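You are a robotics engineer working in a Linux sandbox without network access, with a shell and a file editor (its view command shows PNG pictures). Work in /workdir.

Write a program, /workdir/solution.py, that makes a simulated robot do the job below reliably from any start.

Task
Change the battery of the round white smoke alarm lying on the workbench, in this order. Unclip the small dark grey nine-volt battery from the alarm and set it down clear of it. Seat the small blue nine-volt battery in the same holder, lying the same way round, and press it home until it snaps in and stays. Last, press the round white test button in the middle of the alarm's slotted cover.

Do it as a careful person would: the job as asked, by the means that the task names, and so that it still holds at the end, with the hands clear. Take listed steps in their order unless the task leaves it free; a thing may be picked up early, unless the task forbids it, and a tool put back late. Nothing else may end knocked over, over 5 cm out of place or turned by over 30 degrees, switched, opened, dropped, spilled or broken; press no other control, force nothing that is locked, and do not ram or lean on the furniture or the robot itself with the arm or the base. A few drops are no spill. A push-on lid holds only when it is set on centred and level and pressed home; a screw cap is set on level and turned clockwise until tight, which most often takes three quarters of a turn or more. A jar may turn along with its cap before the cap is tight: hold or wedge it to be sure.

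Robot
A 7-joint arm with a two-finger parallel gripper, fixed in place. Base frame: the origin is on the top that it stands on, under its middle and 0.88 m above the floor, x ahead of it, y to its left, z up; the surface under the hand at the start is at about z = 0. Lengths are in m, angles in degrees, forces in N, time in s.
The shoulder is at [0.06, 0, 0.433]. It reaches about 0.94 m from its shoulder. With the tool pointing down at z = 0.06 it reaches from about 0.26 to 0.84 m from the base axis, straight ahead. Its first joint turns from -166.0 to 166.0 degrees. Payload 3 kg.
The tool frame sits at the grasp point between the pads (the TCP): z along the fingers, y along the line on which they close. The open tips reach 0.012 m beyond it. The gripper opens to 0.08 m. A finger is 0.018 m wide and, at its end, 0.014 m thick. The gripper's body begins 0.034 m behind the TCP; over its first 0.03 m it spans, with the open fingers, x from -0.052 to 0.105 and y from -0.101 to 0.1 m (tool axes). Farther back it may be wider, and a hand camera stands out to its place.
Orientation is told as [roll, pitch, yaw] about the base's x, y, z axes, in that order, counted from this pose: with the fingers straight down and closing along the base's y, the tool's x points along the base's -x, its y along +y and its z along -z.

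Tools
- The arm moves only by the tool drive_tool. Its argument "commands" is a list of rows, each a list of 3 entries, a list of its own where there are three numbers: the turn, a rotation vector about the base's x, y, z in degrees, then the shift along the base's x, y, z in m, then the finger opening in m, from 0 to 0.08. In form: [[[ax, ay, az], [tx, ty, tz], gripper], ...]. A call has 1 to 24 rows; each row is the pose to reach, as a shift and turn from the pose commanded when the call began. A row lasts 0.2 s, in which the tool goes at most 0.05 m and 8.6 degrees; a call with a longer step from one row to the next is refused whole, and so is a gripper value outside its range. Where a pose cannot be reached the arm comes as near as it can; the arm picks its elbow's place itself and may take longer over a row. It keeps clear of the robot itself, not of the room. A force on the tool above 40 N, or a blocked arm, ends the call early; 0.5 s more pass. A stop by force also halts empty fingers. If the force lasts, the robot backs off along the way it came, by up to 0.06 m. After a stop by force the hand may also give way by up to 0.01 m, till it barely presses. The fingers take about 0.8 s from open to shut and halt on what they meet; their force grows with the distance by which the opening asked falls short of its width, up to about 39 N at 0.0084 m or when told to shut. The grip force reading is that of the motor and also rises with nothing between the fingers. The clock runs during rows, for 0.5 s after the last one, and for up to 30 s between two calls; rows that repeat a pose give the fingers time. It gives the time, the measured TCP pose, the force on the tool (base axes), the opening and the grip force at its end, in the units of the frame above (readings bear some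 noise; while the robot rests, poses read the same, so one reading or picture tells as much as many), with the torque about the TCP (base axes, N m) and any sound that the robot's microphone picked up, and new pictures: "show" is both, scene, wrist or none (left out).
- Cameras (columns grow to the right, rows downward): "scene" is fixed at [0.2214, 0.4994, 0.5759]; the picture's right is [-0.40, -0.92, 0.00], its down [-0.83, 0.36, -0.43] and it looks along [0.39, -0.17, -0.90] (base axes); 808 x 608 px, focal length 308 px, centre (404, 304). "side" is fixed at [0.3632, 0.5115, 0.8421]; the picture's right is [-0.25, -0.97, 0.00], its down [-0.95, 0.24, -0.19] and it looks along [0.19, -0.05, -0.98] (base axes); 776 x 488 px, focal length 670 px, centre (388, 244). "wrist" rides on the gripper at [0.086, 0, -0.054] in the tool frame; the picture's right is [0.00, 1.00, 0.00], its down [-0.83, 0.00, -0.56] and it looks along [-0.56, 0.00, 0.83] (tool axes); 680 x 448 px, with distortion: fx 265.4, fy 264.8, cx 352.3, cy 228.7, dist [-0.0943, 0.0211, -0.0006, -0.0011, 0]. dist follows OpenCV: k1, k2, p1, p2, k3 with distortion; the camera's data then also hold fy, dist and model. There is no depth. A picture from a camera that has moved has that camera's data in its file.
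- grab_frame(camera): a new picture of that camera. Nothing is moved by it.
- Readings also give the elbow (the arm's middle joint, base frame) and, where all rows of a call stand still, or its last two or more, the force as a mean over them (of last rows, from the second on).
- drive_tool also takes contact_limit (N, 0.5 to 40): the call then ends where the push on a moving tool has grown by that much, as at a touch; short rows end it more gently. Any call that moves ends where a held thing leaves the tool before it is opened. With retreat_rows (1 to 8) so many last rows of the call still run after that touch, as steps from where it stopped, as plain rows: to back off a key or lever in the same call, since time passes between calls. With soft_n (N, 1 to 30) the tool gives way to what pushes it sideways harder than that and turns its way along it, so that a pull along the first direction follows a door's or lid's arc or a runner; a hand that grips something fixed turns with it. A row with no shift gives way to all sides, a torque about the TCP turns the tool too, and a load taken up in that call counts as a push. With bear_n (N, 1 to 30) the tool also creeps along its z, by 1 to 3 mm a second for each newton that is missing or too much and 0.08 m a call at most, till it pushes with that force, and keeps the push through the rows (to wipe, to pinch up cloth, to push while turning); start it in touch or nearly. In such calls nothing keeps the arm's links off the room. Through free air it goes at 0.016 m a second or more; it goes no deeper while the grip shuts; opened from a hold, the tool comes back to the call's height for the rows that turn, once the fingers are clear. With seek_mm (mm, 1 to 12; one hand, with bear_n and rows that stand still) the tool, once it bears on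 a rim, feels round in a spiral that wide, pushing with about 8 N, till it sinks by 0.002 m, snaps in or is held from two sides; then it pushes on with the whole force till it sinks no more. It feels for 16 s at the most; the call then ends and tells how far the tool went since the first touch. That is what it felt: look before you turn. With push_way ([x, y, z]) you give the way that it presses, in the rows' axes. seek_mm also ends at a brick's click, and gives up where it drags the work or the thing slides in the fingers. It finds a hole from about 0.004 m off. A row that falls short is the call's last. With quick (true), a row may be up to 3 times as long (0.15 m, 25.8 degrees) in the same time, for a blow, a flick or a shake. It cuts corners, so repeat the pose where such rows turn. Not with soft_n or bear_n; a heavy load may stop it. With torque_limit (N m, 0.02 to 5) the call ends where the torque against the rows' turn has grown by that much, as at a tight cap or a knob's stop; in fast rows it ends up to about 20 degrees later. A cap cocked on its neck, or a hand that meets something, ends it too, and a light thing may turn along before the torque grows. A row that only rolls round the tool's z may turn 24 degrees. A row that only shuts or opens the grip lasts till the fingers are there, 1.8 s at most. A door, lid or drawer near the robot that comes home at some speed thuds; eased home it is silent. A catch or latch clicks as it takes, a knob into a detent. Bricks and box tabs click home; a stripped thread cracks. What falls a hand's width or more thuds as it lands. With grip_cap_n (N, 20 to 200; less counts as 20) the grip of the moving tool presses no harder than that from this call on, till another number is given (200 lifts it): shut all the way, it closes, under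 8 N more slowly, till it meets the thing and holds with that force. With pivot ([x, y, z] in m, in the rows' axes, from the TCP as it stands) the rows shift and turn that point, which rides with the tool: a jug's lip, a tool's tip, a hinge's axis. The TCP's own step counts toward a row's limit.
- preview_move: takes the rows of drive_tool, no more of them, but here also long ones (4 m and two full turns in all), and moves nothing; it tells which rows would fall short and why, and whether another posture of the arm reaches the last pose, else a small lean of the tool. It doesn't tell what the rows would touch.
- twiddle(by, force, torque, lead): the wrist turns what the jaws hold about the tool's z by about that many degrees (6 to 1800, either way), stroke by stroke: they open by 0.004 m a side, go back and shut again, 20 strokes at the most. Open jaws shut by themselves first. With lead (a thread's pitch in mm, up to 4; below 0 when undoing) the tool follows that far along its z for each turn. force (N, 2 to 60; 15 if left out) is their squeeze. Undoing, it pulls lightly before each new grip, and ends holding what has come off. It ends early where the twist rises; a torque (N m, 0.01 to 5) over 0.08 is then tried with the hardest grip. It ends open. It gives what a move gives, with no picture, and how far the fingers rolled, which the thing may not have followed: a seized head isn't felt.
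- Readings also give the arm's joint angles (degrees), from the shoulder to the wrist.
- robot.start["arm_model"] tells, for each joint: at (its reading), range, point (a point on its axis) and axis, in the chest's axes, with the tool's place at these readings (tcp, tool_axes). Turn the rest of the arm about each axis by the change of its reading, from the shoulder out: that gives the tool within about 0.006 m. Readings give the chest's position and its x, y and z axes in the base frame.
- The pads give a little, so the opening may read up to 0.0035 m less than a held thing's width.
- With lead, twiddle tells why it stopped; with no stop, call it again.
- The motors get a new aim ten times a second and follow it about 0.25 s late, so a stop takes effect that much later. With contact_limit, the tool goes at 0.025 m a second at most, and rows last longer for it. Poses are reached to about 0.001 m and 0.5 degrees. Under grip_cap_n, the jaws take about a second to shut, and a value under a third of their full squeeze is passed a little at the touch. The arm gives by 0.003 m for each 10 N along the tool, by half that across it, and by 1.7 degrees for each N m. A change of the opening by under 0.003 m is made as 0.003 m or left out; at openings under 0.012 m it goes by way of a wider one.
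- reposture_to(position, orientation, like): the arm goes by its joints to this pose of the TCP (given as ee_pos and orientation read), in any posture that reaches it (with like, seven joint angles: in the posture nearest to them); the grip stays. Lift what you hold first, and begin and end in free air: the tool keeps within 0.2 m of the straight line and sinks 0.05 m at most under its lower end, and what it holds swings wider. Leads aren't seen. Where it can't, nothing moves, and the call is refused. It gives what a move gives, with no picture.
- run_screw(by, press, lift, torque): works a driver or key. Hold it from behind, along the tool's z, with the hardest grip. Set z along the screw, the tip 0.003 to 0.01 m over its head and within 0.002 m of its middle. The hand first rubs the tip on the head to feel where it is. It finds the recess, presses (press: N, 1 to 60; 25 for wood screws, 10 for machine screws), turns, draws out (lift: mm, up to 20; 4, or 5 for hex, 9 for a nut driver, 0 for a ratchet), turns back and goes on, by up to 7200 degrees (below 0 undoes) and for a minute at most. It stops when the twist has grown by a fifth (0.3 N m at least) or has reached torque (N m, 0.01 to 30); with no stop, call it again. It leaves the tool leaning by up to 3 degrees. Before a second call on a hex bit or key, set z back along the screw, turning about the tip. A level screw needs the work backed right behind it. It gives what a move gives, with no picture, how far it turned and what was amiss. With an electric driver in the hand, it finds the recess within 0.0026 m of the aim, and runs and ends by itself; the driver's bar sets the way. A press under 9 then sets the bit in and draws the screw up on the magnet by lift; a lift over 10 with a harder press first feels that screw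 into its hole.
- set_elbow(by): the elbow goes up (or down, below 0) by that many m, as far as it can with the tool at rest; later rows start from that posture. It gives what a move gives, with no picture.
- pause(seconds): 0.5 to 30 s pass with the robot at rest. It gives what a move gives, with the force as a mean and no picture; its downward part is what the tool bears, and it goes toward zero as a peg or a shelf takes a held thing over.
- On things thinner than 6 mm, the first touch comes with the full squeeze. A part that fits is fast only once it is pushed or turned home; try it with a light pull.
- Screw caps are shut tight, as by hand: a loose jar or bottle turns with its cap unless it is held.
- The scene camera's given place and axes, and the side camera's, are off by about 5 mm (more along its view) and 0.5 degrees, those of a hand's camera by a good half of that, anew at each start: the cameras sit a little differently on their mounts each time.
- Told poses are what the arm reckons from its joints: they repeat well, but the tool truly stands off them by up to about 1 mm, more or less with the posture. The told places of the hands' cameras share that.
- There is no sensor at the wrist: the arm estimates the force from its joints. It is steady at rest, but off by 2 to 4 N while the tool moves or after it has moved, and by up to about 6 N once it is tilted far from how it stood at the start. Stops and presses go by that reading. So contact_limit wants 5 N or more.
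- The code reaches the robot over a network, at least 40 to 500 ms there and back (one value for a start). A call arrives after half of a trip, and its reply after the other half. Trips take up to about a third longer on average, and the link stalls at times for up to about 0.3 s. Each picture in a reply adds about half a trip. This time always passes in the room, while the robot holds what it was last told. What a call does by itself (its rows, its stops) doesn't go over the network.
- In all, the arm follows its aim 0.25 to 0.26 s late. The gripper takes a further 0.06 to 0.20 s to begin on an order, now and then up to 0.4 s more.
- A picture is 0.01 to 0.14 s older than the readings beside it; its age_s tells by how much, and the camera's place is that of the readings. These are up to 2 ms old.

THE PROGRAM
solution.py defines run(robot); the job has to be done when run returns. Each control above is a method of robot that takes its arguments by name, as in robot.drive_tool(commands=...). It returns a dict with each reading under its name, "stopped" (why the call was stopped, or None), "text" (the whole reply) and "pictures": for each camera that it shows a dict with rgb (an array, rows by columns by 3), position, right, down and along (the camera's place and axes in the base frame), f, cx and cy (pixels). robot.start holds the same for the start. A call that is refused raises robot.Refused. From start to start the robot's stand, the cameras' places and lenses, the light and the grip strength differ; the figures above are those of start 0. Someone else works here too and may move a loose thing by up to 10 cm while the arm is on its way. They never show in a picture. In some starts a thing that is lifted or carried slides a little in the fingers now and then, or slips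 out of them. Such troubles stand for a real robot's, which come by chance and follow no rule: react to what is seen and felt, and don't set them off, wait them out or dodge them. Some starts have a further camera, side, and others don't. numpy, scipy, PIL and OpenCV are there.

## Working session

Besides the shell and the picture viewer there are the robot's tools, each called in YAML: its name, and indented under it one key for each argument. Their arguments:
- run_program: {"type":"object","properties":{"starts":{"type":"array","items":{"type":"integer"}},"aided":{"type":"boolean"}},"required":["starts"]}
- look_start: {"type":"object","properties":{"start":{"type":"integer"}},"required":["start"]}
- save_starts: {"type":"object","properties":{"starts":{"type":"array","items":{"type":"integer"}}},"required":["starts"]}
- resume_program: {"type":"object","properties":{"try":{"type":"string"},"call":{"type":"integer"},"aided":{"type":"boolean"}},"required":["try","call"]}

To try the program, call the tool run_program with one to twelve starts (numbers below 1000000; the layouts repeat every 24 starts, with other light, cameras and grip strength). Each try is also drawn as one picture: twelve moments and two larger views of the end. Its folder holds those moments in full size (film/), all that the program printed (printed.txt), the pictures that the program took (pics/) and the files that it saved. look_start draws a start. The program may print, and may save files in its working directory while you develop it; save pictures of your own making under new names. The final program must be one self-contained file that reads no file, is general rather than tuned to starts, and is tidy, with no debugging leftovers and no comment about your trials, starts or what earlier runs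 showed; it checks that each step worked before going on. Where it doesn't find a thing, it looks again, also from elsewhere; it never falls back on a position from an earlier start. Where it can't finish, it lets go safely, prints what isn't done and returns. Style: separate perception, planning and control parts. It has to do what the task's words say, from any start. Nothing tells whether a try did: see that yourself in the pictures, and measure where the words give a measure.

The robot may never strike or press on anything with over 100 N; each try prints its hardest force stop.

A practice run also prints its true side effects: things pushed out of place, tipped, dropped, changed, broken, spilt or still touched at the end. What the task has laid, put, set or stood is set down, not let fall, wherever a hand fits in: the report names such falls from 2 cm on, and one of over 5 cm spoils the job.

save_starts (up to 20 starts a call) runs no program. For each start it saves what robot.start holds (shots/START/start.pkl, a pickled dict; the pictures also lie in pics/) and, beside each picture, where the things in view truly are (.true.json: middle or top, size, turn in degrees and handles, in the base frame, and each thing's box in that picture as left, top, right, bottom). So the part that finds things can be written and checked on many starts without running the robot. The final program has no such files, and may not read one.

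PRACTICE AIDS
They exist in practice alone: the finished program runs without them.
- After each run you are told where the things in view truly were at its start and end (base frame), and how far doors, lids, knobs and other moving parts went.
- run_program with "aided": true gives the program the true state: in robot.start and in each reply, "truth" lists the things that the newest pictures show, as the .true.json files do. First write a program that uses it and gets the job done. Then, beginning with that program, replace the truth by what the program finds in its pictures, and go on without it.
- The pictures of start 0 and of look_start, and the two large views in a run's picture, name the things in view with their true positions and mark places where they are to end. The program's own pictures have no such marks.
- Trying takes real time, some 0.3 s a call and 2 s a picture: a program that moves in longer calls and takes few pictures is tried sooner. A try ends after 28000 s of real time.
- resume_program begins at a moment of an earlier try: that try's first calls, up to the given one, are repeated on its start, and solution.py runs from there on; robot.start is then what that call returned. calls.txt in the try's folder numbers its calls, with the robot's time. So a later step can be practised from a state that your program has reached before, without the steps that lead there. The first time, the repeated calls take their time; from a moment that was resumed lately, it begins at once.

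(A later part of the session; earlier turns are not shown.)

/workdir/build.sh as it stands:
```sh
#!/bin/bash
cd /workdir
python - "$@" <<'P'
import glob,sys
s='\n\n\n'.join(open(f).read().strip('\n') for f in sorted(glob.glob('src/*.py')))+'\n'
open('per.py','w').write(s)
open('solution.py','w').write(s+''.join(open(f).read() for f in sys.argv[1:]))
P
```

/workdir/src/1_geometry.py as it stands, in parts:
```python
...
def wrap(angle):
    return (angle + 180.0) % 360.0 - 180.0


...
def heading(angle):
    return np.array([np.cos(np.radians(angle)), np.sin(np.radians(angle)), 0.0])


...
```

```bash
cd /workdir && cat src/2_perception.py
```

```text
# ======================================================================================
# Perception
# ======================================================================================

SEARCH_RANGE, SEARCH_STEP = 1.08, 0.003
DARK, LIGHT = 0.2, 1.0
PAD = rectangle(0.0, HOLDER_Y, 0.027, 0.016, PLATE_TOP - 0.0005)
SLOTS = [rectangle(side * x, COVER_Y, 0.001, 0.018, COVER_TOP + 0.0005)
         for side in (-1, 1) for x in (0.019, 0.024, 0.029)]
DOTS = [circle(0.047, -0.012, 0.004, PLATE_TOP, 10), circle(-0.047, -0.012, 0.003, PLATE_TOP, 10)]


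def label_strokes():
    """The print "9 V" on a battery's top, as four-sided pieces whose long sides are its edges."""
    loop = [[-7.25, 2.1] + 2.85 * heading(a)[:2] for a in range(0, 361, 30)]
    tail = [[-4.2, 1.0], [-4.3, -1.5], [-5.2, -3.6], [-7.2, -4.5], [-8.9, -4.0], [-9.9, -2.8]]
    pieces = []
    for line in (loop, tail, [[2.6, 5.7], [6.7, -5.3]], [[10.8, 5.7], [6.9, -5.3]]):
        points = np.column_stack([np.array(line) / 1000.0, np.full(len(line), BATTERY_HALF[2])])
        side = 0.00115 * unit(np.cross([0.0, 0.0, 1.0], np.gradient(points, axis=0)))
        pieces += [np.array([a - s, b - t, b + t, a + s])
                   for a, b, s, t in zip(points, points[1:], side, side[1:])]
    return pieces


LABEL = label_strokes()


def alarm_faces(loaded):
    faces = [(PAD, DARK)] + [(dot, DARK) for dot in DOTS]
    if loaded:
        faces.append((SEAT.apply(corners(BATTERY_HALF)), DARK))
        faces.append((SEAT.apply(rectangle(0.0, 0.0, 0.011, 0.005, BATTERY_HALF[2])), 0.5))
    return faces + [(slot, 0.5) for slot in SLOTS]


@dataclass
class Edges:
    """Points on an object's edges, each with the edge's direction and the way to its light side."""
    points: np.ndarray
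    along: np.ndarray
    lighter: np.ndarray

    @classmethod
    def of_line(cls, a, b, lighter, spacing):
        count = max(1, round(np.linalg.norm(b - a) / spacing))
        points = a + np.outer((np.arange(count) + 0.5) / count, b - a)
        return cls(points, np.tile(unit(b - a), (count, 1)), np.tile(unit(lighter), (count, 1)))

    @classmethod
    def of_patches(cls, patches, shade, spacing, sides=(0, 1, 2, 3)):
        """The borders of level, anticlockwise four-sided patches of the given shade."""
        up = [0.0, 0.0, 1.0 if shade == DARK else -1.0]
        ends = [(patch[i], patch[(i + 1) % 4]) for patch in patches for i in sides]
        return cls.join([cls.of_line(a, b, np.cross(b - a, up), spacing) for a, b in ends])

    @classmethod
    def join(cls, parts):
        return cls(*(np.concatenate([getattr(part, name) for part in parts])
                     for name in ("points", "along", "lighter")))

    def select(self, keep):
        return Edges(self.points[keep], self.along[keep], self.lighter[keep])


ALARM_EDGES = Edges.join([Edges.of_patches(SLOTS, DARK, 0.005, (1, 3)),
                          Edges.of_patches(SLOTS + SLOTS + SLOTS, DARK, 0.005, (0, 2)),
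                          Edges.of_patches([PAD], DARK, 0.0025)])
LABEL_EDGES = Edges.of_patches(LABEL, LIGHT, 0.002, (0, 2))


def battery_outline(eye):
    """The outline of a battery's rounded box as seen from a point in the battery's frame."""
    core, parts = BATTERY_HALF - BATTERY_ROUNDING, []
    for axis, first, second in itertools.product(range(3), (-1, 1), (-1, 1)):
        i, j = (axis + 1) % 3, (axis + 2) % 3
        if (first * eye[i] > BATTERY_HALF[i]) == (second * eye[j] > BATTERY_HALF[j]):
            continue
        middle, reach = np.zeros(3), np.eye(3)[axis] * core[axis]
        middle[i], middle[j] = first * core[i], second * core[j]
        outward = unit(np.cross(reach, middle - eye))
        outward *= np.sign(outward @ middle)
        middle += BATTERY_ROUNDING * outward
        parts.append(Edges.of_line(middle - reach, middle + reach, outward, 0.0015))
    return Edges.join(parts)


class View:
    """One picture with its camera; for the hand's camera also with the fingers that are in it."""

    def __init__(self, picture, hand=None, gap=None, mount=np.zeros(6)):
        self.rgb = picture["rgb"].astype(np.float32)
        self.told = Pose(picture["position"], np.column_stack([picture[k] for k in ("right", "down", "along")]))
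        self.camera = self.told.nudged(mount)
        self.focal = np.array([picture["f"], picture.get("fy", picture["f"])])
        self.centre = np.array([picture["cx"], picture["cy"]])
        self.distortion = picture.get("dist", np.zeros(5))
        self.hand = hand
        self.fingers = [] if hand is None else finger_boxes(hand, gap)
        self.rows_in_use = self.rgb.shape[0] * (1.0 if hand is None else 0.92)
        self.red = self.rgb[..., 0].copy()
        self.unblue = 200.0 + self.rgb[..., 0] - self.rgb[..., 2]

    def channel(self, blue):
        """An image in which blue things, or else dark ones, stand out as dark."""
        return self.unblue if blue else self.red

    def mounted(self, mount):
        view = copy.copy(self)
        view.camera = self.told.nudged(mount)
        return view

    @property
    def eye(self):
        return self.camera.position

    def project(self, points, camera=None):
        local = (camera or self.camera).inverse().apply(points)
        depth = np.maximum(local[..., 2], 1e-3)
        x, y = np.clip(local[..., 0] / depth, -3.0, 3.0), np.clip(local[..., 1] / depth, -3.0, 3.0)
        k1, k2, p1, p2, k3 = self.distortion
        r2 = x * x + y * y
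        radial = 1.0 + r2 * (k1 + r2 * (k2 + r2 * k3))
        bent = [x * radial + 2 * p1 * x * y + p2 * (r2 + 2 * x * x),
                y * radial + 2 * p2 * x * y + p1 * (r2 + 2 * y * y)]
        return np.stack(bent, axis=-1) * self.focal + self.centre

    def shows(self, points, obstacles=(), margin=0.0015):
        u, v = np.moveaxis(self.project(points), -1, 0)
        shown = (u > 2) & (u < self.rgb.shape[1] - 3) & (v > 2) & (v < self.rows_in_use - 3)
        for box in [*self.fingers, *obstacles]:
            shown &= ~box.hides(self.eye, points, margin)
        return shown

    def sample(self, image, points):
        pixels = self.project(points).astype(np.float32)
        return cv2.remap(image, pixels[..., 0], pixels[..., 1], cv2.INTER_LINEAR, borderMode=cv2.BORDER_REPLICATE)

    def pixel_size(self, point):
        return np.linalg.norm(point - self.eye) / self.focal[0]

    def onto_plane(self, points, z):
        """Where the lines of sight through the points meet the level plane at z."""
        rays = points - self.eye
        return self.eye + rays * ((z - self.eye[2]) / rays[..., 2:])


def raster_middle(half, step):
    return np.round(np.broadcast_to(half, 2) / step).astype(int)


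def plane_grid(frame, half, step):
    """Points of a raster in a frame's xy plane: columns along x, rows along y."""
    x, y = np.meshgrid(*(np.arange(-count, count + 1) * step for count in raster_middle(half, step)))
    return frame.apply(np.stack([x, y, np.zeros_like(x)], axis=-1))


def level_picture(view, grid, step, blue):
    """A channel on a raster, divided by the light ground so that soft shadows drop out."""
    image, shown = view.sample(view.channel(blue), grid), view.shows(grid, margin=0.003)
    if not shown.any():
        return np.ones_like(image)
    image[~shown] = np.median(image[shown])
    width = int(0.05 / step) | 1
    ground = cv2.morphologyEx(cv2.GaussianBlur(image, (0, 0), 1.5), cv2.MORPH_CLOSE, np.ones((width, width), np.uint8))
    flat = image / (cv2.GaussianBlur(ground, (0, 0), width / 8) + 10.0)
    flat[~shown] = np.percentile(flat[shown], 60)
    return flat


def strongest(strength, grid, least, count):
    """The peaks of a raster, with their places, as far as the arm could get to them."""
    distance = np.linalg.norm(grid[..., :2], axis=-1)
    peaks = (strength == ndimage.maximum_filter(strength, 11)) & (strength > least)
    peaks &= (distance > 0.2) & (distance < 1.0)
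    return sorted(zip(strength[peaks], grid[peaks]), key=first, reverse=True)[:count]


def white_discs(view):
    """Discs of the alarm's size that are less yellow than the wood around them."""
    grid = plane_grid(Pose([0.0, 0.0, 0.015]), SEARCH_RANGE, SEARCH_STEP)
    rgb, shown = view.sample(view.rgb, grid), view.shows(grid)
    warmth = (rgb[..., 0] - rgb[..., 2]) / (rgb[..., 0] + rgb[..., 2] + 40.0)
    usual = cv2.medianBlur(np.clip(128 + 500 * warmth, 0, 255).astype(np.uint8), 75)
    warmth = np.clip(warmth - (usual - 128.0) / 500, -0.05, 0.02) * shown
    warmth = cv2.GaussianBlur(warmth.astype(np.float32), (0, 0), 1.0)
    distance = np.linalg.norm(plane_grid(Pose(), 1.35 * ALARM_RADIUS, SEARCH_STEP), axis=-1)
    disc = (distance > ALARM_RADIUS).astype(np.float32)
    scores = np.pad(cv2.matchTemplate(warmth, disc, cv2.TM_CCOEFF_NORMED), len(disc) // 2)
    return strongest(scores * shown, grid, 0.3, 6)


def paint(patches, ground, half, step):
    """A template of convex patches, given with their shades in the frame of its raster."""
    middle = raster_middle(half, step)
    canvas = np.full(3 * (2 * middle[::-1] + 1), ground, np.float32)
    for points, shade in patches:
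        fine = 3 * (points[:, :2] / step + middle) + 1
        cv2.fillConvexPoly(canvas, cv2.convexHull(np.round(16 * fine).astype(np.int32)), shade, shift=4)
    return cv2.resize(canvas, tuple(2 * middle + 1), interpolation=cv2.INTER_AREA)


def match_faces(views, faces, guess, half, slack, turns, blue=False):
    """Slide a model, drawn at each turn from a guess, over the pictures; give the best score and pose."""
    everything = guess.apply(np.concatenate([points for points, _ in faces]))
    splits = np.cumsum([len(points) for points, _ in faces])[:-1]
    frame = Pose.of([*guess.position[:2], everything[:, 2].mean()], guess.yaw)
    pixel = min(view.pixel_size(frame.position) for view in views)
    step = max(np.min(half) / 40, 0.6 * pixel, slack / 20)
    margin = round(slack / step)
    grid = plane_grid(frame, (raster_middle(half, step) + margin) * step, step)
    images = [level_picture(view, grid, step, blue) for view in views]
    best = (-1.0, guess)
    for turn in turns:
        turning, scores = frame @ Pose.of(yaw=turn) @ frame.inverse(), 0.0
        for view, image in zip(views, images):
            drawn = frame.inverse().apply(view.onto_plane(turning.apply(everything), frame.position[2]))
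            template = paint(zip(np.split(drawn, splits), (shade for _, shade in faces)), LIGHT, half, step)
            template = cv2.GaussianBlur(template, (0, 0), max(0.6, 0.8 * pixel / step))
            scores += cv2.matchTemplate(image, template, cv2.TM_CCOEFF_NORMED) / len(views)
        _, score, _, place = cv2.minMaxLoc(scores)
        if score > best[0]:
            best = (score, (turning @ guess).shifted(frame.axes[:, :2] @ (np.array(place) - margin) * step))
    return best


@dataclass
class EdgeMatch:
    """Model points, the pixels of a view at which their edges were found, and the edges' normals there."""
    view: View
    points: np.ndarray
    pixels: np.ndarray
    normals: np.ndarray
    sought: int

    def errors(self, pose, camera=None):
        return np.sum((self.view.project(pose.apply(self.points), camera) - self.pixels) * self.normals, axis=1)


def match_edges(view, image, edges, pose, obstacles, reach):
    """Seek each visible model edge in one of the view's images, up to a reach in pixels across it."""
    edges = edges.select(view.shows(pose.apply(edges.points), obstacles))
    if not len(edges.points):
        return EdgeMatch(view, np.zeros((0, 3)), np.zeros((0, 2)), np.zeros((0, 2)), 0)
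    pixels, ahead, aside = (view.project(pose.apply(edges.points + 1e-4 * way))
                            for way in (0.0, edges.along, edges.lighter))
    tangents = unit(ahead - pixels)
    normals = tangents[:, ::-1] * [1.0, -1.0]
    normals *= np.sign(np.sum(normals * (aside - pixels), axis=1, keepdims=True))
    offsets = np.arange(-reach - 1.5, reach + 1.6, 0.25)
    profiles = 0.0
    for slide in (-1.0, 0.0, 1.0):
        spots = ((pixels + slide * tangents)[:, None] + offsets[:, None] * normals[:, None]).astype(np.float32)
        profiles += cv2.remap(image, spots[..., 0], spots[..., 1], cv2.INTER_LINEAR) / 3.0
    slopes = 4.0 * ndimage.gaussian_filter1d(profiles, 2.5, axis=1, order=1, mode="nearest")
    is_peak = (slopes >= np.roll(slopes, 1, axis=1)) & (slopes > np.roll(slopes, -1, axis=1)) & (abs(offsets) <= reach)
    merit = np.where(is_peak, slopes, 0.0) * np.exp(-0.5 * (offsets / reach) ** 2)
    rows, peak = np.arange(len(merit)), np.clip(merit.argmax(axis=1), 1, len(offsets) - 2)
    before, top, after = (slopes[rows, peak + i] for i in (-1, 0, 1))
    found = offsets[peak] + 0.125 * (after - before) / np.maximum(2 * top - before - after, 1e-6)
    good = merit[rows, peak] > max(3.0, 0.15 * np.percentile(top, 75))
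    return EdgeMatch(view, edges.points[good], (pixels + found[:, None] * normals)[good], normals[good], len(good))


@dataclass
class Sighting:
    """A fitted pose, and the share of the model's edges that the pictures bear out."""
    pose: Pose
    support: float
    matches: list


LYING = np.array([0.02, 0.02, 0.0, 0.0, 0.0, 30.0])
UNSURE = np.array([0.02, 0.02, 0.003, 0.3, 0.3, 30.0])
LOOSE = np.array([0.02, 0.02, 0.02, 30.0, 30.0, 30.0])
GRIPPED = np.array([0.001, 0.02, 0.02, 30.0, 1.0, 1.0])


def fit_edges(views, stages, guess, freedom, obstacles=(), blue=False):
    """Refine a pose in stages, each a function that gives edges for an eye point, and a reach in m.

    The freedom tells how far the pose may stray from the guess in and about its own axes.
    """
    pose, amounts = guess, np.zeros(6)

    def errors(amounts):
        trial = guess.nudged(amounts * freedom)
        return np.concatenate([match.errors(trial) for match in matches])

    for edges_for, reach in stages:
        pixels = [max(1.5, reach / view.pixel_size(pose.position)) for view in views]
        matches = [match_edges(view, view.channel(blue), edges_for(pose.inverse().apply(view.eye)),
                               pose, obstacles, within) for view, within in zip(views, pixels)]
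        if sum(len(match.points) for match in matches) < 25:
            return Sighting(pose, 0.0, matches)
        amounts = least_squares(lambda a: np.concatenate([errors(a), a]), amounts,
                                loss="cauchy", f_scale=max(0.7, np.mean(pixels) / 4), max_nfev=15).x
        pose = guess.nudged(amounts * freedom)
    return Sighting(pose, np.sum(abs(errors(amounts)) < 1.2) / sum(match.sought for match in matches), matches)


def match_alarm(view, guess, slack, turns):
    return max((match_faces([view], alarm_faces(loaded), guess, 0.052, slack, turns) for loaded in (True, False)), key=first)


def spot_alarm(view):
    """The best match of the alarm anywhere in a picture: its score and rough pose."""
    best = (0.0, None)
    for roundness, place in white_discs(view):
        likeness, pose = match_alarm(view, Pose([*place[:2], 0.0]), 0.01, range(0, 360, 10))
        best = max(best, (roundness * likeness, pose), key=first)
    return best


def find_alarm(view, guess=None, obstacles=(), freedom=LYING):
    """The alarm in a close picture, by its slots and its holder: near a guess, or else anywhere.

    Gives a sighting, or None if the alarm is not there.
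    """
    guess = guess or spot_alarm(view)[1]
    if guess is None:
        return None
    cover = Pose([0.0, COVER_Y, 0.0])
    slots = [(cover.inverse().apply(slot), DARK) for slot in SLOTS]
    pose = match_faces([view], slots, guess @ cover, (0.034, 0.021), 0.012, np.arange(-12, 13, 1.5))[1] @ cover.inverse()
    obstacles = [*obstacles, Box(pose @ SEAT, BATTERY_HALF),
                 Box(pose @ COVER.pose.raised(-0.002), COVER.half - [0.001, 0.001, 0.0])]
    edges = ALARM_EDGES.select(view.shows(pose.apply(ALARM_EDGES.points), obstacles))
    sighting = fit_edges([view], [(lambda eye: edges, reach) for reach in (0.002, 0.0012, 0.001)], pose, freedom)
    return sighting if sighting.support > 0.7 else None


def calibrate(sightings):
    """How the hand's camera truly sits on its mount, from sightings of the alarm out of several sides."""
    usual = np.array([0.002, 0.002, 0.003, 0.3, 0.3, 0.3])
    guess = sightings[-1].pose.laid_flat()

    def misses(amounts):
        pose = guess.nudged(amounts[6:] * LYING)
        return [m.errors(pose, m.view.told.nudged(amounts[:6] * usual)) for s in sightings for m in s.matches]

    best = least_squares(lambda a: np.concatenate([*misses(a), 3.0 * a[:6], 0.01 * a[6:]]), np.zeros(12), loss="soft_l1").x
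    return best[:6] * usual, guess.nudged(best[6:] * LYING), max(np.mean(abs(miss)) for miss in misses(best))


def clutter(view, grid, alarm):
    """For each point of a raster, from 0 to 1, how unlike it looks to the bare bench round the alarm."""
    rgb = cv2.GaussianBlur(view.sample(view.rgb, grid), (0, 0), 1.0) + 10.0
    distance, shown = level_distance(grid, alarm.position), view.shows(grid, margin=0.004)
    ring = shown & (distance > ALARM_RADIUS + 0.02) & (distance < ALARM_RADIUS + 0.06)
    shade = np.log(rgb / np.median(rgb[ring], axis=0))
    unlike = np.hypot(shade.mean(axis=-1) / 0.5, (shade[..., 0] - shade[..., 2]) / 0.2)
    return np.where(shown, np.minimum(unlike, 1.0) ** 2, 1.0) * (distance > ALARM_RADIUS)


def is_blue(views, place):
    points = plane_grid(Pose(place), 0.006, 0.002)
    rgb = np.concatenate([view.sample(view.rgb, points)[view.shows(points)] for view in views])
    return len(rgb) > 0 and np.percentile((rgb[:, 2] - rgb[:, 0]) / (rgb[:, 2] + rgb[:, 0] + 20.0), 70) > 0.22


def battery_spots(views, blue, around):
    """Places at which two views or more, and all that show them, see a battery-sized spot of the colour."""
    grid = plane_grid(Pose([*around[:2], 0.018]), 0.3, SEARCH_STEP)
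    shown = np.array([view.shows(grid, margin=0.003) for view in views])
    darkness = np.where(shown, [1.0 - level_picture(view, grid, SEARCH_STEP, blue) for view in views], 1.0)
    darkness = darkness.min(axis=0) * (shown.sum(axis=0) > 1)
    narrow, wide = (cv2.GaussianBlur(darkness, (0, 0), blur / SEARCH_STEP) for blur in (0.01, 0.03))
    return [place for _, place in strongest(narrow - wide, grid, 0.04, 8)]


def label_likeness(view, battery):
    """How well the view shows the battery's print where it belongs, read the right way round."""
    step, half = 0.0004, np.array([0.015, 0.008])
    top = battery @ Pose([0.0, 0.0, BATTERY_HALF[2]])
    if unit(view.eye - top.position) @ top.axes[:, 2] < 0.25:
        return 0.0
    image = view.sample(view.red, plane_grid(top, half + 0.002, step))
    template = cv2.GaussianBlur(paint([(piece, LIGHT) for piece in LABEL], DARK, half, step), (0, 0), 1.5)
    return cv2.matchTemplate(image, template, cv2.TM_CCOEFF_NORMED).max()


def read_label(views, battery):
    """Of the four poses that have the same outline, the one that the print agrees with; else None."""
    poses = [battery @ Pose.of(yaw=yaw, roll=roll) for yaw in (0.0, 180.0) for roll in (0.0, 180.0)]
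    likeness, pose = max(((label_likeness(view, pose), pose) for pose in poses for view in views), key=first)
    return pose if likeness > 0.72 else None


def fit_battery(views, blue, guess, freedom, obstacles=(), reach=0.003, labelled=True):
    def details(eye):
        print_shows = labelled and unit(eye)[2] > 0.4
        return Edges.join([battery_outline(eye)] + [LABEL_EDGES] * int(print_shows))

    stages = [(battery_outline, reach), (battery_outline, reach / 2), (details, 0.002), (details, 0.001)]
    return fit_edges(views, stages, guess, freedom, obstacles, blue)


def track_battery(views, blue, guess, alarm):
    """The battery within some millimetres of a guess, resting as the guess does; None if it is not there."""
    lying = np.concatenate([abs(guess.axes.T) @ part for part in (LYING[:3], LYING[3:])])
    pose = fit_battery(views, blue, guess, lying, alarm_boxes(alarm), 0.007, labelled=False).pose
    labelled = read_label(views, pose)
    sighting = fit_battery(views, blue, labelled or pose, lying, alarm_boxes(alarm), labelled=bool(labelled))
    return sighting.pose if sighting.support > 0.6 and is_blue(views, pose.position) == blue else None


def stands_out(views, blue, battery, alarm):
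    """The share of the battery's outline at which the pictures are darker inside it than outside."""
    shares = []
    for view in views:
        outline = battery_outline(battery.inverse().apply(view.eye))
        inside, outside = (view.sample(view.channel(blue), battery.apply(outline.points + way * outline.lighter)[None])[0]
                           for way in (-0.002, 0.002))
        shown = view.shows(battery.apply(outline.points), alarm_boxes(alarm))
        shares.append(np.mean(shown & (inside < 0.82 * outside)))
    return np.mean(sorted(shares)[-3:])


def find_battery(views, blue, alarm, around):
    """A battery near a place, however it lies or stands, from views out of several sides; or None."""
    guesses = []
    for place in battery_spots(views, blue, around):
        clear = [view for view in views if view.shows(place)]
        floors = (0.0, PLATE_TOP, COVER_TOP) if level_distance(place, alarm.position) < ALARM_RADIUS + 0.01 else (0.0,)
        for rest, floor in itertools.product(RESTS, floors):
            faces = [(rest.apply(corners(BATTERY_HALF - 0.0004)), DARK)]
            guess = Pose(place).at_height(floor - lowest(rest))
            score, pose = match_faces(clear, faces, guess, 0.038, 0.025, range(0, 180, 12), blue)
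            if is_blue(views, pose.position) == blue:
                guesses.append((score, pose @ rest))
    fits = [fit_battery(views, blue, guess, LOOSE, alarm_boxes(alarm), 0.007, labelled=False)
            for _, guess in sorted(guesses, key=first, reverse=True)[:8]]
    merit, best = max(((fit.support * stands_out(views, blue, fit.pose, alarm), fit) for fit in fits), key=first, default=(0.0, None))
    print("merit", merit)
    if merit < 0.38:
        return None
    pose = best.pose
    pose = read_label(views, pose) or min((pose, pose @ Pose.of(roll=180.0)), key=lambda pose: pose.axes[2, 2])
    for floor in (0.0, PLATE_TOP):
        if abs(lowest(pose) - floor) < 0.004 and abs(pose.axes[2]).max() > 0.99:
            return track_battery(views, blue, at_rest(pose, floor), alarm) or pose
    return pose


def find_held_battery(view, expected):
    """The blue battery between the fingers, where it may have slid or swung; None if it is not there."""
    guesses = [expected.raised(-slide) @ Pose.of(roll=swing)
               for slide in (0.0, 0.008) for swing in (0.0, -15.0, 15.0, -35.0, 35.0)]
    best = max((fit_battery([view], True, guess, GRIPPED, reach=0.01) for guess in guesses), key=lambda s: s.support)
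    return best.pose if best.support > 0.6 else None
```

```bash
cd /workdir && cat src/3_planning.py src/4_control.py
```

```text
# ======================================================================================
# Planning
# ======================================================================================

SHOULDER = np.array([0.06, 0.0, 0.433])
ARM_SPAN = 0.711
SWING_MIDDLE, SWING_LIMIT = 45.0, 157.0
TURN_PER_ROW = 8.0
SAFE_HEIGHT, SURVEY_HEIGHT, HOP_HEIGHT, CARRY_HEIGHT = 0.29, 0.18, 0.1, 0.045
FINGER_PLAY = 0.008
TIP_CLEARANCE = 0.0025
LEAST_OVERLAP = 0.008
GRIP_LEANS = (0.0, 10.0, -10.0, 16.0, 20.0, 24.0, 28.0, 32.0, -16.0, -22.0)
TIPPING_LEANS = (48.0, -25.0)


def azimuth(place):
    return bearing(place - SHOULDER)


def stretch(hand):
    """How far the arm's wrist lies from its shoulder with the hand in this pose."""
    up = hand.axes[:, 2]
    way = SHOULDER - hand.apply([0.0, 0.0, 0.207])
    return np.linalg.norm(way - 0.088 * unit(way - (way @ up) * up))


def swing(hand):
    """How far the arm's last joint stands from the middle of its range."""
    return wrap(hand.yaw - azimuth(hand.position) - SWING_MIDDLE)


def reachable(hand):
    return stretch(hand) < ARM_SPAN and abs(swing(hand)) < SWING_LIMIT


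def drawn_into_reach(hand):
    """The pose, brought as much nearer to the robot as the arm needs."""
    inward = -0.005 * heading(azimuth(hand.position))
    while stretch(hand) > ARM_SPAN and level_distance(hand.position, SHOULDER) > 0.3:
        hand = hand.shifted(inward)
    return hand


def viewpoint(place, height, turn=0.0):
    """A pose of the hand above a place; without a turn, its camera looks away from the robot."""
    return drawn_into_reach(Pose.of([*place[:2], height], azimuth(place) + turn))


def lookouts():
    return [viewpoint(SHOULDER + distance * heading(angle), SAFE_HEIGHT)
            for distance in (0.55, 0.35) for angle in (30.0, 65.0, 0.0, -35.0, -70.0)]


def path(start, goal, pace):
    """Poses along a straight line, a row apart, turning the way that the last joint allows."""
    shift, turn = goal.position - start.position, wrap(goal.angles - start.angles)
    turn[2] = swing(goal) - swing(start) + wrap(azimuth(goal.position) - azimuth(start.position))
    count = max(1, math.ceil(np.linalg.norm(shift) / pace), math.ceil(np.linalg.norm(turn) / TURN_PER_ROW))
    return [Pose.of(start.position + part * shift, *(start.angles + part * turn)[::-1])
            for part in np.arange(1, count + 1) / count]


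@dataclass
class Bench:
    """What the hand has to keep clear of."""
    alarm: Pose
    batteries: list

    def relief(self, points, margin=0.003):
        """The height of the bench, or of what lies on it, under each point."""
        height = np.where(level_distance(points, self.alarm.position) < ALARM_RADIUS + margin, PLATE_TOP, 0.0)
        boxes = [Box(self.alarm @ COVER.pose, COVER.half)] + [Box(pose, BATTERY_HALF) for pose in self.batteries]
        for box in boxes:
            over = box.hides(box.pose.raised(10.0).position, points * [1.0, 1.0, 0.0], margin)
            height[over] = np.maximum(height[over], box.pose.apply(corners(box.half))[:, 2].max())
        return np.maximum(height, BUTTON_TOP * (level_distance(points, self.alarm.apply(BUTTON)) < BUTTON_RADIUS + margin))

    def headroom(self, hand, opening):
        """How much lower the hand could go before it touched something."""
        lattice = corners(1.0)[None] * np.array([[[1.0, 1.0, 1.0]], [[0.0, 1.0, 1.0]], [[1.0, 1.0, 0.0]]])
        points = [box.pose.apply(lattice * box.half) for box in finger_boxes(hand, opening)]
        points.append(plane_grid(hand @ HAND_UNDERSIDE, HAND_HALF, 0.005))
        points = np.concatenate([part.reshape(-1, 3) for part in points])
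        return np.min(points[:, 2] - self.relief(points))

    def admits(self, hand, opening):
        return reachable(hand) and self.headroom(hand, opening) > 0.001


@dataclass
class Grip:
    """Where the hand takes a battery, across which of its axes, and how the battery then sits in it."""
    hand: Pose
    axis: int
    opening: float
    held: Pose


@dataclass
class Move:
    """A grip, and the hand's pose at which the battery is let go again."""
    grip: Grip
    release: Pose
    onto_seat: bool = False

    @property
    def battery(self):
        return self.release @ self.grip.held


def grips(battery, bench):
    """The ways in which the hand can take a battery; deep and upright ones first."""
    found = []
    for lean, axis, turn in itertools.product(GRIP_LEANS, range(3), (90.0, -90.0)):
        if abs(battery.axes[2, axis]) > 0.7:
            continue
        hand = Pose.of(battery.position, bearing(battery.axes[:, axis]) + turn, lean)
        up = hand.axes[:, 2]
        tips = hand.position[2] - TIP_REACH * up[2] - FINGER_HALF_WIDTH * np.linalg.norm(up[:2])
        hand = hand.shifted(up / up[2] * max(0.0, lowest(battery) + TIP_CLEARANCE - tips))
        opening = 2 * (abs(battery.axes.T @ hand.axes[:, 1]) @ BATTERY_HALF + FINGER_PLAY)
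        lift = max(0.0, TIP_CLEARANCE - bench.headroom(hand, opening))
        hand = hand.raised(lift)
        overlap = 2 * battery.position[2] - lowest(battery) - hand.position[2] + TIP_REACH * up[2]
        if overlap > LEAST_OVERLAP and reachable(hand):
            found.append((round(lift / 0.002), Grip(hand, axis, opening, hand.inverse() @ battery)))
    return [grip for _, grip in sorted(found, key=first)]


def plan_seating(battery, seat, bench):
    """A move that takes a battery lying print up by its ends and lays it on the seat; or None."""
    if battery.tilt > 4.0:
        return None
    moves = (Move(grip, seat @ grip.held.inverse(), True) for grip in grips(battery, bench) if grip.axis == 0)
    return next((move for move in moves if bench.admits(move.release, move.grip.opening)), None)


def moves_to_bench(grip, spots, turns, lean, bench):
    """Moves that end on one of the spots, with the hand at a lean and at one of the turns from straight ahead."""
    for spot, turn in itertools.product(spots, turns):
        hand = Pose.of(yaw=grip.hand.yaw if turn is None else azimuth(spot) + turn, pitch=lean)
        battery = hand @ grip.held
        move = Move(grip, hand.shifted([*(spot - battery.position)[:2], -lowest(battery)]))
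        if bench.admits(move.release, grip.opening):
            yield move


def plan_tipping(battery, spots, bench):
    """A move that leans a battery so far that it tips onto its next face, print more nearly up; or None."""
    upward = np.argmax(abs(battery.axes[2]))
    if abs(battery.axes[2, upward]) < 0.99:
        return None
    for grip, lean in itertools.product(grips(battery, bench), TIPPING_LEANS):
        balance = np.degrees(np.arctan2(BATTERY_HALF[3 - upward - grip.axis], BATTERY_HALF[upward]))
        tipped = at_rest(Pose.of(pitch=lean) @ grip.held)
        if abs(lean - grip.hand.angles[1]) > balance + 12.0 and tipped.axes[2, 2] > battery.axes[2, 2] + 0.5:
            move = next(moves_to_bench(grip, spots, (90.0, 60.0, 120.0), lean, bench), None)
            if move:
                return move
    return None


def plan_setting_down(options, spots, bench, suits=lambda battery: True):
    """A move, with one of the given grips, that stands a battery as it is on a spot that suits; or None."""
    moves = (move for grip in options[:3]
             for move in moves_to_bench(grip, spots, (None, 90.0, 0.0), grip.hand.angles[1], bench))
    return next((move for move in moves if suits(at_rest(move.battery))), None)


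def plan_toward_seat(battery, seat, spots, bench):
    """The next move for the new battery: onto the seat, onto a better face, or to where either can be done."""
    def progress(pose):
        return plan_seating(pose, seat, bench) or plan_tipping(pose, spots, bench)

    return progress(battery) or plan_setting_down(grips(battery, bench), spots, bench, progress)


def carrying_route(start, move):
    """Up, across, round and into the lean of the release, so low that a battery that slips has little way to fall."""
    height = max(hand.position[2] + CARRY_HEIGHT - lowest(hand @ move.grip.held) for hand in (start, move.release))
    height = max(height, start.position[2] + 0.006)
    above = move.release.at_height(height)
    upright = drawn_into_reach(Pose.of(above.position, above.yaw))
    return [start.at_height(height), Pose.of(upright.position, start.yaw), upright, above]


def claw_pose(alarm):
    """The hand over the holder, closing along it, with its camera on the side of the cover."""
    return alarm @ Pose.of([0.0, HOLDER_Y, PLATE_TOP + TIP_REACH], 90.0)


def rocked(hand, angle):
    """The hand after it has rocked toward its camera's side over the edge of its fingertips."""
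    edge = Pose([-FINGER_HALF_WIDTH, 0.0, -TIP_REACH])
    return hand @ edge @ Pose.of(pitch=-angle) @ edge.inverse()


def free_spots(views, bench):
    """Places on the bench away from the alarm and the batteries; bare and handy ones first."""
    alarm = bench.alarm
    grid = plane_grid(alarm, 0.4, 0.005)
    mess = np.min([clutter(view, grid, alarm) for view in views], axis=0)
    spots = []
    for angle, distance in itertools.product(range(0, 360, 10), (0.15, 0.18, 0.21, 0.24, 0.27)):
        spot = alarm.apply(distance * heading(angle))
        apart = level_distance(grid, spot)
        mess_near = mess[apart < 0.055].mean()
        crowded = any(level_distance(spot, battery.position) < 0.1 for battery in bench.batteries)
        if mess_near < 0.3 and not crowded and stretch(Pose(spot)) < ARM_SPAN - 0.02:
            past_cover = -45 < wrap(angle + 90) < 45
            spots.append((mess_near + 0.5 * mess[apart < 0.11].mean() + 2.0 * distance + past_cover, spot))
    return [spot for _, spot in sorted(spots, key=first)]
# ======================================================================================
# Control
# ======================================================================================

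OPEN, SHUT = 0.08, 0.0
FAST, STEADY, SLOW, CREEP = 0.04, 0.02, 0.006, 0.002
ROWS_PER_CALL = 20
TOUCH, BUMP = 5.0, 8.0


class Trouble(Exception):
    """Something that keeps a step from being done."""


class Arm:
    """The robot's arm, gripper, microphone and cameras."""

    def __init__(self, robot):
        self.robot = robot
        self.reading = robot.start
        self.opening = OPEN
        self.mount = np.zeros(6)
        self.sounds = []

    @property
    def pose(self):
        return Pose.of(self.reading["ee_pos"], *self.reading["orientation"][::-1])

    @property
    def gap(self):
        return self.reading["finger_gap"]

    @property
    def push(self):
        return self.reading["force"][2]

    @property
    def holding(self):
        return self.opening == SHUT and self.gap > 0.01

    @property
    def load(self):
        """Boxes round what the fingers hold."""
        return [Box(self.pose @ Pose([0.0, 0.0, -0.009]), np.array([0.017, self.gap / 2, 0.014]))] if self.holding else []

    def drive(self, start, poses, **options):
        """One call whose rows lead from the start through the poses; True if it ran to its end."""
        rows = [[Rotation.from_matrix(pose.axes @ start.axes.T).as_rotvec(degrees=True).tolist(),
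                 (pose.position - start.position).tolist(), float(self.opening)] for pose in poses]
        self.reading = self.robot.drive_tool(commands=rows, **options)
        self.sounds += re.findall(r"\w+", str(self.reading.get("heard", "")))
        if "left the tool" in str(self.reading["stopped"]):
            self.fingers(OPEN)
            return False
        return not self.reading["stopped"]

    def move(self, goal, pace=FAST, **options):
        """Go in a straight line; True unless something stopped the hand on the way."""
        poses = [self.pose] + path(self.pose, goal, pace)
        return all(self.drive(poses[i], poses[i + 1:i + 1 + ROWS_PER_CALL], **options)
                   for i in range(0, len(poses) - 1, ROWS_PER_CALL))

    def is_at(self, goal):
        return np.linalg.norm(goal.position - self.pose.position) < 0.002 and abs(wrap(goal.angles - self.pose.angles)).max() < 2.0

    def carry(self, route):
        """Follow a route with something in the hand; False as soon as that is lost."""
        for goal in route:
            arrived = self.is_at(goal) or self.move(goal, STEADY)
            if not self.holding:
                return False
            if not arrived:
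                raise Trouble("the hand met something on its way")
        return True

    def rise(self, height, pace=STEADY):
        return self.pose.position[2] > height - 0.002 or self.move(self.pose.at_height(height), pace)

    def hop(self, goal, height=HOP_HEIGHT):
        """Go up, across and down to a pose; higher if it is far off."""
        if level_distance(goal.position, self.pose.position) > 0.25:
            height = SAFE_HEIGHT
        if level_distance(goal.position, self.pose.position) > 0.02 or abs(wrap(goal.yaw - self.pose.yaw)) > 10.0:
            height = max(height, goal.position[2], self.pose.position[2])
            if not (self.rise(height, FAST) and self.move(drawn_into_reach(goal.at_height(height)))):
                raise Trouble("the hand met something on its way")
        if not (self.is_at(goal) or self.move(goal, STEADY)):
            raise Trouble("the hand met something on its way")

    def touch(self, depth):
        """Go down by so much at the most; True if the hand met something."""
        return not self.move(self.pose.raised(-depth), CREEP, contact_limit=TOUCH)

    def fingers(self, opening):
        if opening != self.opening:
            self.opening = min(opening, OPEN)
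            self.drive(self.pose, [self.pose] * 2)

    def look(self):
        self.drive(self.pose, [self.pose], show="wrist")
        return View(self.reading["pictures"]["wrist"], self.pose, self.gap, self.mount)

    def look_around(self):
        """The pictures of all the cameras that the robot has."""
        views = [self.look()]
        for name in self.robot.start["pictures"]:
            if name != "wrist":
                views.append(View(self.robot.grab_frame(camera=name)["pictures"][name]))
        return views
```

```bash
cd /workdir && cat src/5_job.py dev.py
```

```text
# ======================================================================================
# The job
# ======================================================================================

OLD, NEW = False, True
TRIES = 5
CLEAR_OF_ALARM = ALARM_RADIUS + 0.055
SEAT_SLACK, SEAT_SKEW = 0.002, 4.0
SNAP_FORCE, BUTTON_FORCE, LEVER_FORCE = 33.0, 6.0, 30.0


class Job:
    """The steps of the job, and what is known of where things lie."""

    def __init__(self, robot):
        self.arm = Arm(robot)
        self.alarm = None
        self.seat_in_alarm = SEAT
        self.loose = {OLD: None, NEW: None}
        self.bench_views = []

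    @property
    def seat(self):
        return self.alarm @ self.seat_in_alarm

    def bench(self, apart_from):
        return Bench(self.alarm, [pose for kind, pose in self.loose.items() if pose and kind != apart_from])

    # Looking

    def look_from(self, hand):
        self.arm.hop(hand)
        return self.arm.look()

    def search_alarm(self):
        """Follow up what the cameras show, from one lookout after the other, until the alarm is under the hand."""
        for lookout in [self.arm.pose] + lookouts():
            self.arm.hop(lookout, SAFE_HEIGHT)
            for score, lead in sorted(map(spot_alarm, self.arm.look_around()), key=first, reverse=True):
                if score < 0.3:
                    break
                self.arm.hop(viewpoint(lead.position, SAFE_HEIGHT), SAFE_HEIGHT)
                score, lead = spot_alarm(self.arm.look())
                print("lead", score)
                if score < 0.35:
                    continue
                sighting = find_alarm(self.look_from(viewpoint(lead.position, SURVEY_HEIGHT)), freedom=UNSURE)
                if sighting:
                    self.alarm = sighting.pose.laid_flat()
                    return sighting
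        raise Trouble("the alarm is not to be seen")

    def survey(self):
        """Find the alarm and view it from several sides, which also tells how the hand's camera sits."""
        for _ in range(TRIES):
            sightings = [self.search_alarm()]
            for turn, height in ((90.0, SURVEY_HEIGHT), (0.0, 0.09), (-90.0, SURVEY_HEIGHT)):
                view = self.look_from(viewpoint(self.alarm.position, height, turn))
                sightings.append(find_alarm(view, self.alarm, freedom=UNSURE))
            if all(sightings):
                mount, alarm, error = calibrate(sightings)
                print("calibrated", np.round(mount * [1e3, 1e3, 1e3, 1, 1, 1], 2), error)
                if error < 0.6:
                    break
        else:
            raise Trouble("the alarm's place cannot be measured")
        self.arm.mount, self.alarm = mount, alarm
        views = self.bench_views = [sighting.matches[0].view.mounted(mount) for sighting in sightings]
        self.seat_in_alarm = max((SEAT, SEAT @ Pose.of(yaw=180.0)),
                                 key=lambda seat: sum(label_likeness(view, alarm @ seat) for view in views))
        self.loose[NEW] = find_battery(views, NEW, alarm, alarm.position)

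    def hover(self, above):
        """Bring the hand to the pose that a function gives for the alarm, as the alarm is seen from there."""
        for _ in range(TRIES):
            goal = above(self.alarm)
            view = self.look_from(drawn_into_reach(goal))
            sighting = find_alarm(view, self.alarm, self.arm.load) or find_alarm(view, None, self.arm.load)
            if not sighting:
                self.search_alarm()
                continue
            self.alarm = sighting.pose
            if level_distance(above(self.alarm).position, goal.position) < 0.008:
                return view
        raise Trouble("the alarm cannot be made out from close by")

    def hover_over_holder(self):
        return self.hover(lambda alarm: claw_pose(alarm).raised(0.04))

    def search_battery(self, kind):
        """Look for a loose battery from several sides: under the hand, then at the alarm and round it."""
        self.arm.fingers(OPEN)
        places = [self.arm.pose.position, self.alarm.position]
        places += [self.alarm.apply(0.16 * heading(angle)) for angle in range(0, 360, 90)]
        for place in places:
            views = [self.look_from(viewpoint(place, 0.14, turn)) for turn in (-90.0, 0.0, 90.0, 180.0)]
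            sighting = next(filter(None, (find_alarm(view, self.alarm) for view in views)), None)
            self.alarm = sighting.pose if sighting else self.alarm
            self.loose[kind] = find_battery(views, kind, self.alarm, place)
            if self.loose[kind]:
                return
        raise Trouble(f"the {'new' if kind == NEW else 'old'} battery is not to be seen")

    # Handling

    def take(self, kind, plan):
        """Grip a loose battery for the move that a function plans for it, and give that move."""
        arm = self.arm
        for _ in range(2 * TRIES):
            if not self.loose[kind]:
                self.search_battery(kind)
            battery = self.loose[kind]
            move = plan(battery)
            print("plan", kind, battery.position, battery.angles, move and (move.grip.axis, move.grip.hand.position, move.grip.hand.angles, move.release.position, move.release.angles, move.onto_seat))
            if not move:
                raise Trouble("a battery lies where the hand cannot take it")
            arm.fingers(move.grip.opening)
            seen = self.loose[kind] = track_battery([self.look_from(move.grip.hand.raised(0.045))], kind, battery, self.alarm)
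            if not seen or level_distance(seen.position, battery.position) > 0.004 or angle_between(seen, battery) > 6.0:
                continue
            move.grip.hand = seen @ move.grip.held.inverse()
            arm.move(move.grip.hand.raised(0.025), STEADY)
            if arm.move(move.grip.hand, SLOW, contact_limit=BUMP):
                arm.fingers(SHUT)
                if abs(arm.gap - 2 * BATTERY_HALF[move.grip.axis]) < 0.004:
                    self.loose[kind] = None
                    return move
            self.let_go()
        raise Trouble("a battery cannot be gripped")

    def let_go(self):
        if self.arm.opening == SHUT:
            self.arm.fingers(self.arm.gap + 2 * FINGER_PLAY)
        self.arm.move(self.arm.pose.raised(0.04), STEADY)

    def set_down(self, kind, move):
        """Carry the held battery to the bench and lower it until it bears; False if it left the hand before."""
        arm = self.arm
        route = carrying_route(arm.pose, move) + [move.release.raised(0.02)]
        arrived = arm.carry(route) and arm.touch(0.032) and arm.holding
        self.let_go()
        if arrived:
            self.loose[kind] = track_battery([arm.look()], kind, at_rest(move.battery), self.alarm)
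        return arrived

    def unclip(self):
        """Lever the old battery out of its clip; True if it has come free."""
        arm = self.arm
        arm.fingers(2 * (BATTERY_HALF[0] + FINGER_PLAY))
        self.hover_over_holder()
        claw = claw_pose(self.alarm)
        arm.move(claw.raised(0.022), STEADY)
        if not arm.move(claw.raised(0.006), SLOW, contact_limit=BUMP):
            return False
        arm.fingers(SHUT)
        if abs(arm.gap - 2 * BATTERY_HALF[0]) > 0.004:
            return False
        arm.fingers(2 * BATTERY_HALF[0] + 0.004)
        arm.touch(0.011)
        arm.fingers(SHUT)
        upright = arm.pose
        arm.sounds.clear()
        arm.move(upright.raised(-0.004), CREEP)
        for angle in range(0, 18, 3):
            if "pop" in arm.sounds or arm.push > LEVER_FORCE:
                break
            if not arm.drive(rocked(upright, angle), [rocked(upright, angle + 3)] * 2):
                break
        arm.move(upright.raised(0.012), SLOW)
        sighting = find_alarm(arm.look(), self.alarm, arm.load, LOOSE)
        print("after rocking", arm.sounds, sighting and (sighting.pose.apply(SEAT.position) - SEAT.position * [0, 0, 1], sighting.pose.tilt))
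        if sighting and sighting.pose.apply(SEAT.position)[2] < SEAT.position[2] + 0.003:
            self.alarm = sighting.pose.laid_flat()
            return arm.holding or "pop" in arm.sounds
        if arm.holding:
            arm.touch(0.014)
        return False

    def lay_in_holder(self, move):
        """Bring the new battery over the holder, aim by sight and lay it there; False if it left the hand."""
        arm, held = self.arm, move.grip.held
        if not arm.carry(carrying_route(arm.pose, move)):
            return False
        for height in (CARRY_HEIGHT - PLATE_TOP, 0.008):
            view = self.hover(lambda alarm: (alarm @ self.seat_in_alarm @ held.inverse()).raised(height))
            if not arm.holding:
                return False
            battery = find_held_battery(view, arm.pose @ held)
            print("held", battery and (arm.pose.inverse() @ battery).position - held.position, battery and battery.angles)
            if battery and self.bench(NEW).admits(self.seat @ battery.inverse() @ arm.pose, move.grip.opening):
                held = arm.pose.inverse() @ battery
        arm.move((self.seat @ held.inverse()).raised(0.005), SLOW, contact_limit=BUMP)
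        return arm.holding and arm.touch(0.012) and arm.holding

    def press(self, spot, sound, most):
        """Press on a spot with the shut fingers, harder and harder until the sound comes."""
        arm = self.arm
        hand = Pose.of(spot, claw_pose(self.alarm).yaw).raised(TIP_REACH)
        arm.fingers(SHUT)
        arm.move(hand.at_height(arm.pose.position[2]), STEADY)
        arm.move(hand.raised(0.007), STEADY)
        arm.sounds.clear()
        rest = arm.push
        arm.touch(0.012)
        for _ in range(12):
            if sound in arm.sounds or arm.push - rest > most:
                break
            arm.drive(arm.pose, [hand.at_height(arm.pose.position[2] - 0.002)] * 2)
        return sound in arm.sounds

    def lies_on_seat(self):
        """Look whether the new battery lies square on the holder, the right way round."""
        battery = self.loose[NEW] = track_battery([self.hover_over_holder()], NEW, self.seat, self.alarm)
        print("on seat", battery and (self.seat.inverse() @ battery).position, battery and angle_between(battery, self.seat))
        return (bool(battery) and level_distance(battery.position, self.seat.position) < SEAT_SLACK
                and angle_between(battery, self.seat) < SEAT_SKEW)

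    # Steps

    def remove_old(self):
        for _ in range(TRIES):
            if self.unclip():
                break
            self.let_go()
        else:
            raise Trouble("the old battery does not come out of its clip")

        def plan(options):
            bench = self.bench(OLD)
            move = plan_setting_down(options, free_spots(self.bench_views, bench), bench)
            if not move:
                raise Trouble("there is no free place for the old battery")
            return move

        claw = claw_pose(self.alarm).raised(TIP_CLEARANCE)
        in_claw = Grip(claw, 0, 2 * (BATTERY_HALF[0] + FINGER_PLAY), claw.inverse() @ self.seat)
        for _ in range(TRIES):
            if self.arm.holding:
                move = plan([in_claw])
            else:
                move = self.take(OLD, lambda battery: plan(grips(battery, self.bench(OLD))))
            if self.set_down(OLD, move):
                if not self.loose[OLD]:
                    self.search_battery(OLD)
                if level_distance(self.loose[OLD].position, self.alarm.position) > CLEAR_OF_ALARM:
                    return
        raise Trouble("the old battery does not get clear of the alarm")

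    def seat_new(self):
        def plan(battery):
            bench = self.bench(NEW)
            return plan_toward_seat(battery, self.seat, free_spots(self.bench_views, bench), bench)

        for _ in range(3 * TRIES):
            move = self.take(NEW, plan)
            if not move.onto_seat:
                self.set_down(NEW, move)
                continue
            laid = self.lay_in_holder(move)
            self.let_go()
            if laid and self.lies_on_seat():
                snapped = self.press(self.loose[NEW].apply([0.0, 0.0, BATTERY_HALF[2]]), "snap", SNAP_FORCE)
                self.arm.move(self.arm.pose.raised(0.035), SLOW)
                self.arm.fingers(OPEN)
                if self.lies_on_seat() and snapped:
                    return
        raise Trouble("the new battery does not snap in")

    def test_alarm(self):
        arm = self.arm
        for _ in range(TRIES):
            self.hover_over_holder()
            clicked = self.press(self.alarm.apply(BUTTON), "click", BUTTON_FORCE)
            arm.drive(arm.pose, [arm.pose.raised(-0.002)] * 6)
            arm.move(arm.pose.raised(0.03), SLOW)
            if clicked:
                return
            arm.fingers(OPEN)
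        raise Trouble("the test button does not click")

    def withdraw(self):
        if self.arm.holding:
            self.arm.touch(self.arm.pose.position[2])
            self.let_go()
        self.arm.rise(SURVEY_HEIGHT)
        self.arm.fingers(OPEN)


def run(robot):
    job = Job(robot)
    steps = [("finding the alarm", job.survey), ("taking the old battery out", job.remove_old),
             ("seating the new battery", job.seat_new), ("pressing the test button", job.test_alarm)]
    try:
        while steps:
            steps[0][1]()
            steps.pop(0)
    except (Trouble, robot.Refused) as trouble:
        print(f"Stopped because {trouble}. Not done: {', '.join(name for name, _ in steps)}.")
    job.withdraw()


import pickle as _pickle, time as _time, traceback as _tb
import builtins as _b
_logf = open('log.txt', 'w') if __name__ != 'per' else None
def print(*a):
    _b.print(*a, file=_logf, flush=True)
    if str(a[0]).startswith(('Stopped', '!')): _b.print(*a)
class _Log:
    def __init__(s, r):
        s._r = r; s.start = r.start; s.Refused = r.Refused; s.n = 0
    def __getattr__(s, name):
        f = getattr(s._r, name)
        def call(**k):
            r = f(**k); s.n += 1
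            who = '>'.join(x.name for x in _tb.extract_stack()[:-1] if x.name not in ('run', '_run', 'drive', '<genexpr>', '<module>') and x.filename == _tb.extract_stack()[-1].filename)
            ex = {a: b for a, b in r.items() if a not in ('stopped', 'text', 'time_s', 'ee_pos', 'orientation', 'force', 'moment', 'finger_gap', 'gripper_force', 'joint angles', 'elbow', "joints allow a turn about the tool's z of", 'chest position', 'chest axes', 'truth', 'pictures', 'mean force') and not a.startswith('stop')}
            print('#%d' % s.n, r.get('time_s'), who, r.get('ee_pos'), r.get('orientation'), 'F', r.get('force'), 'g', r.get('finger_gap'), (r.get('stopped') or '')[:90], ex or '')
            if r.get('pictures'):
                _pickle.dump(r, open('r%03d.pkl' % s.n, 'wb'))
                if r.get('truth'): print('      ', [(t['name'][:3], t['centre'], t.get('yaw'), t.get('tilt')) for t in r['truth'] if t['name'] == 'smoke alarm' or 'volt' in t['name']])
            return r
        return call
_run = run
def run(robot):
    np.set_printoptions(precision=4, suppress=True)
    _run(_Log(robot))
```

```bash
cd /workdir && python - <<'P'
p='src/3_planning.py'
s=open(p).read()
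s=s.replace("past_cover = -45 < wrap(angle + 90) < 45","past_cover = max(0.0, -heading(angle)[1])")
open(p,'w').write(s)
P
./build.sh dev.py
```

```text
(no output)
```

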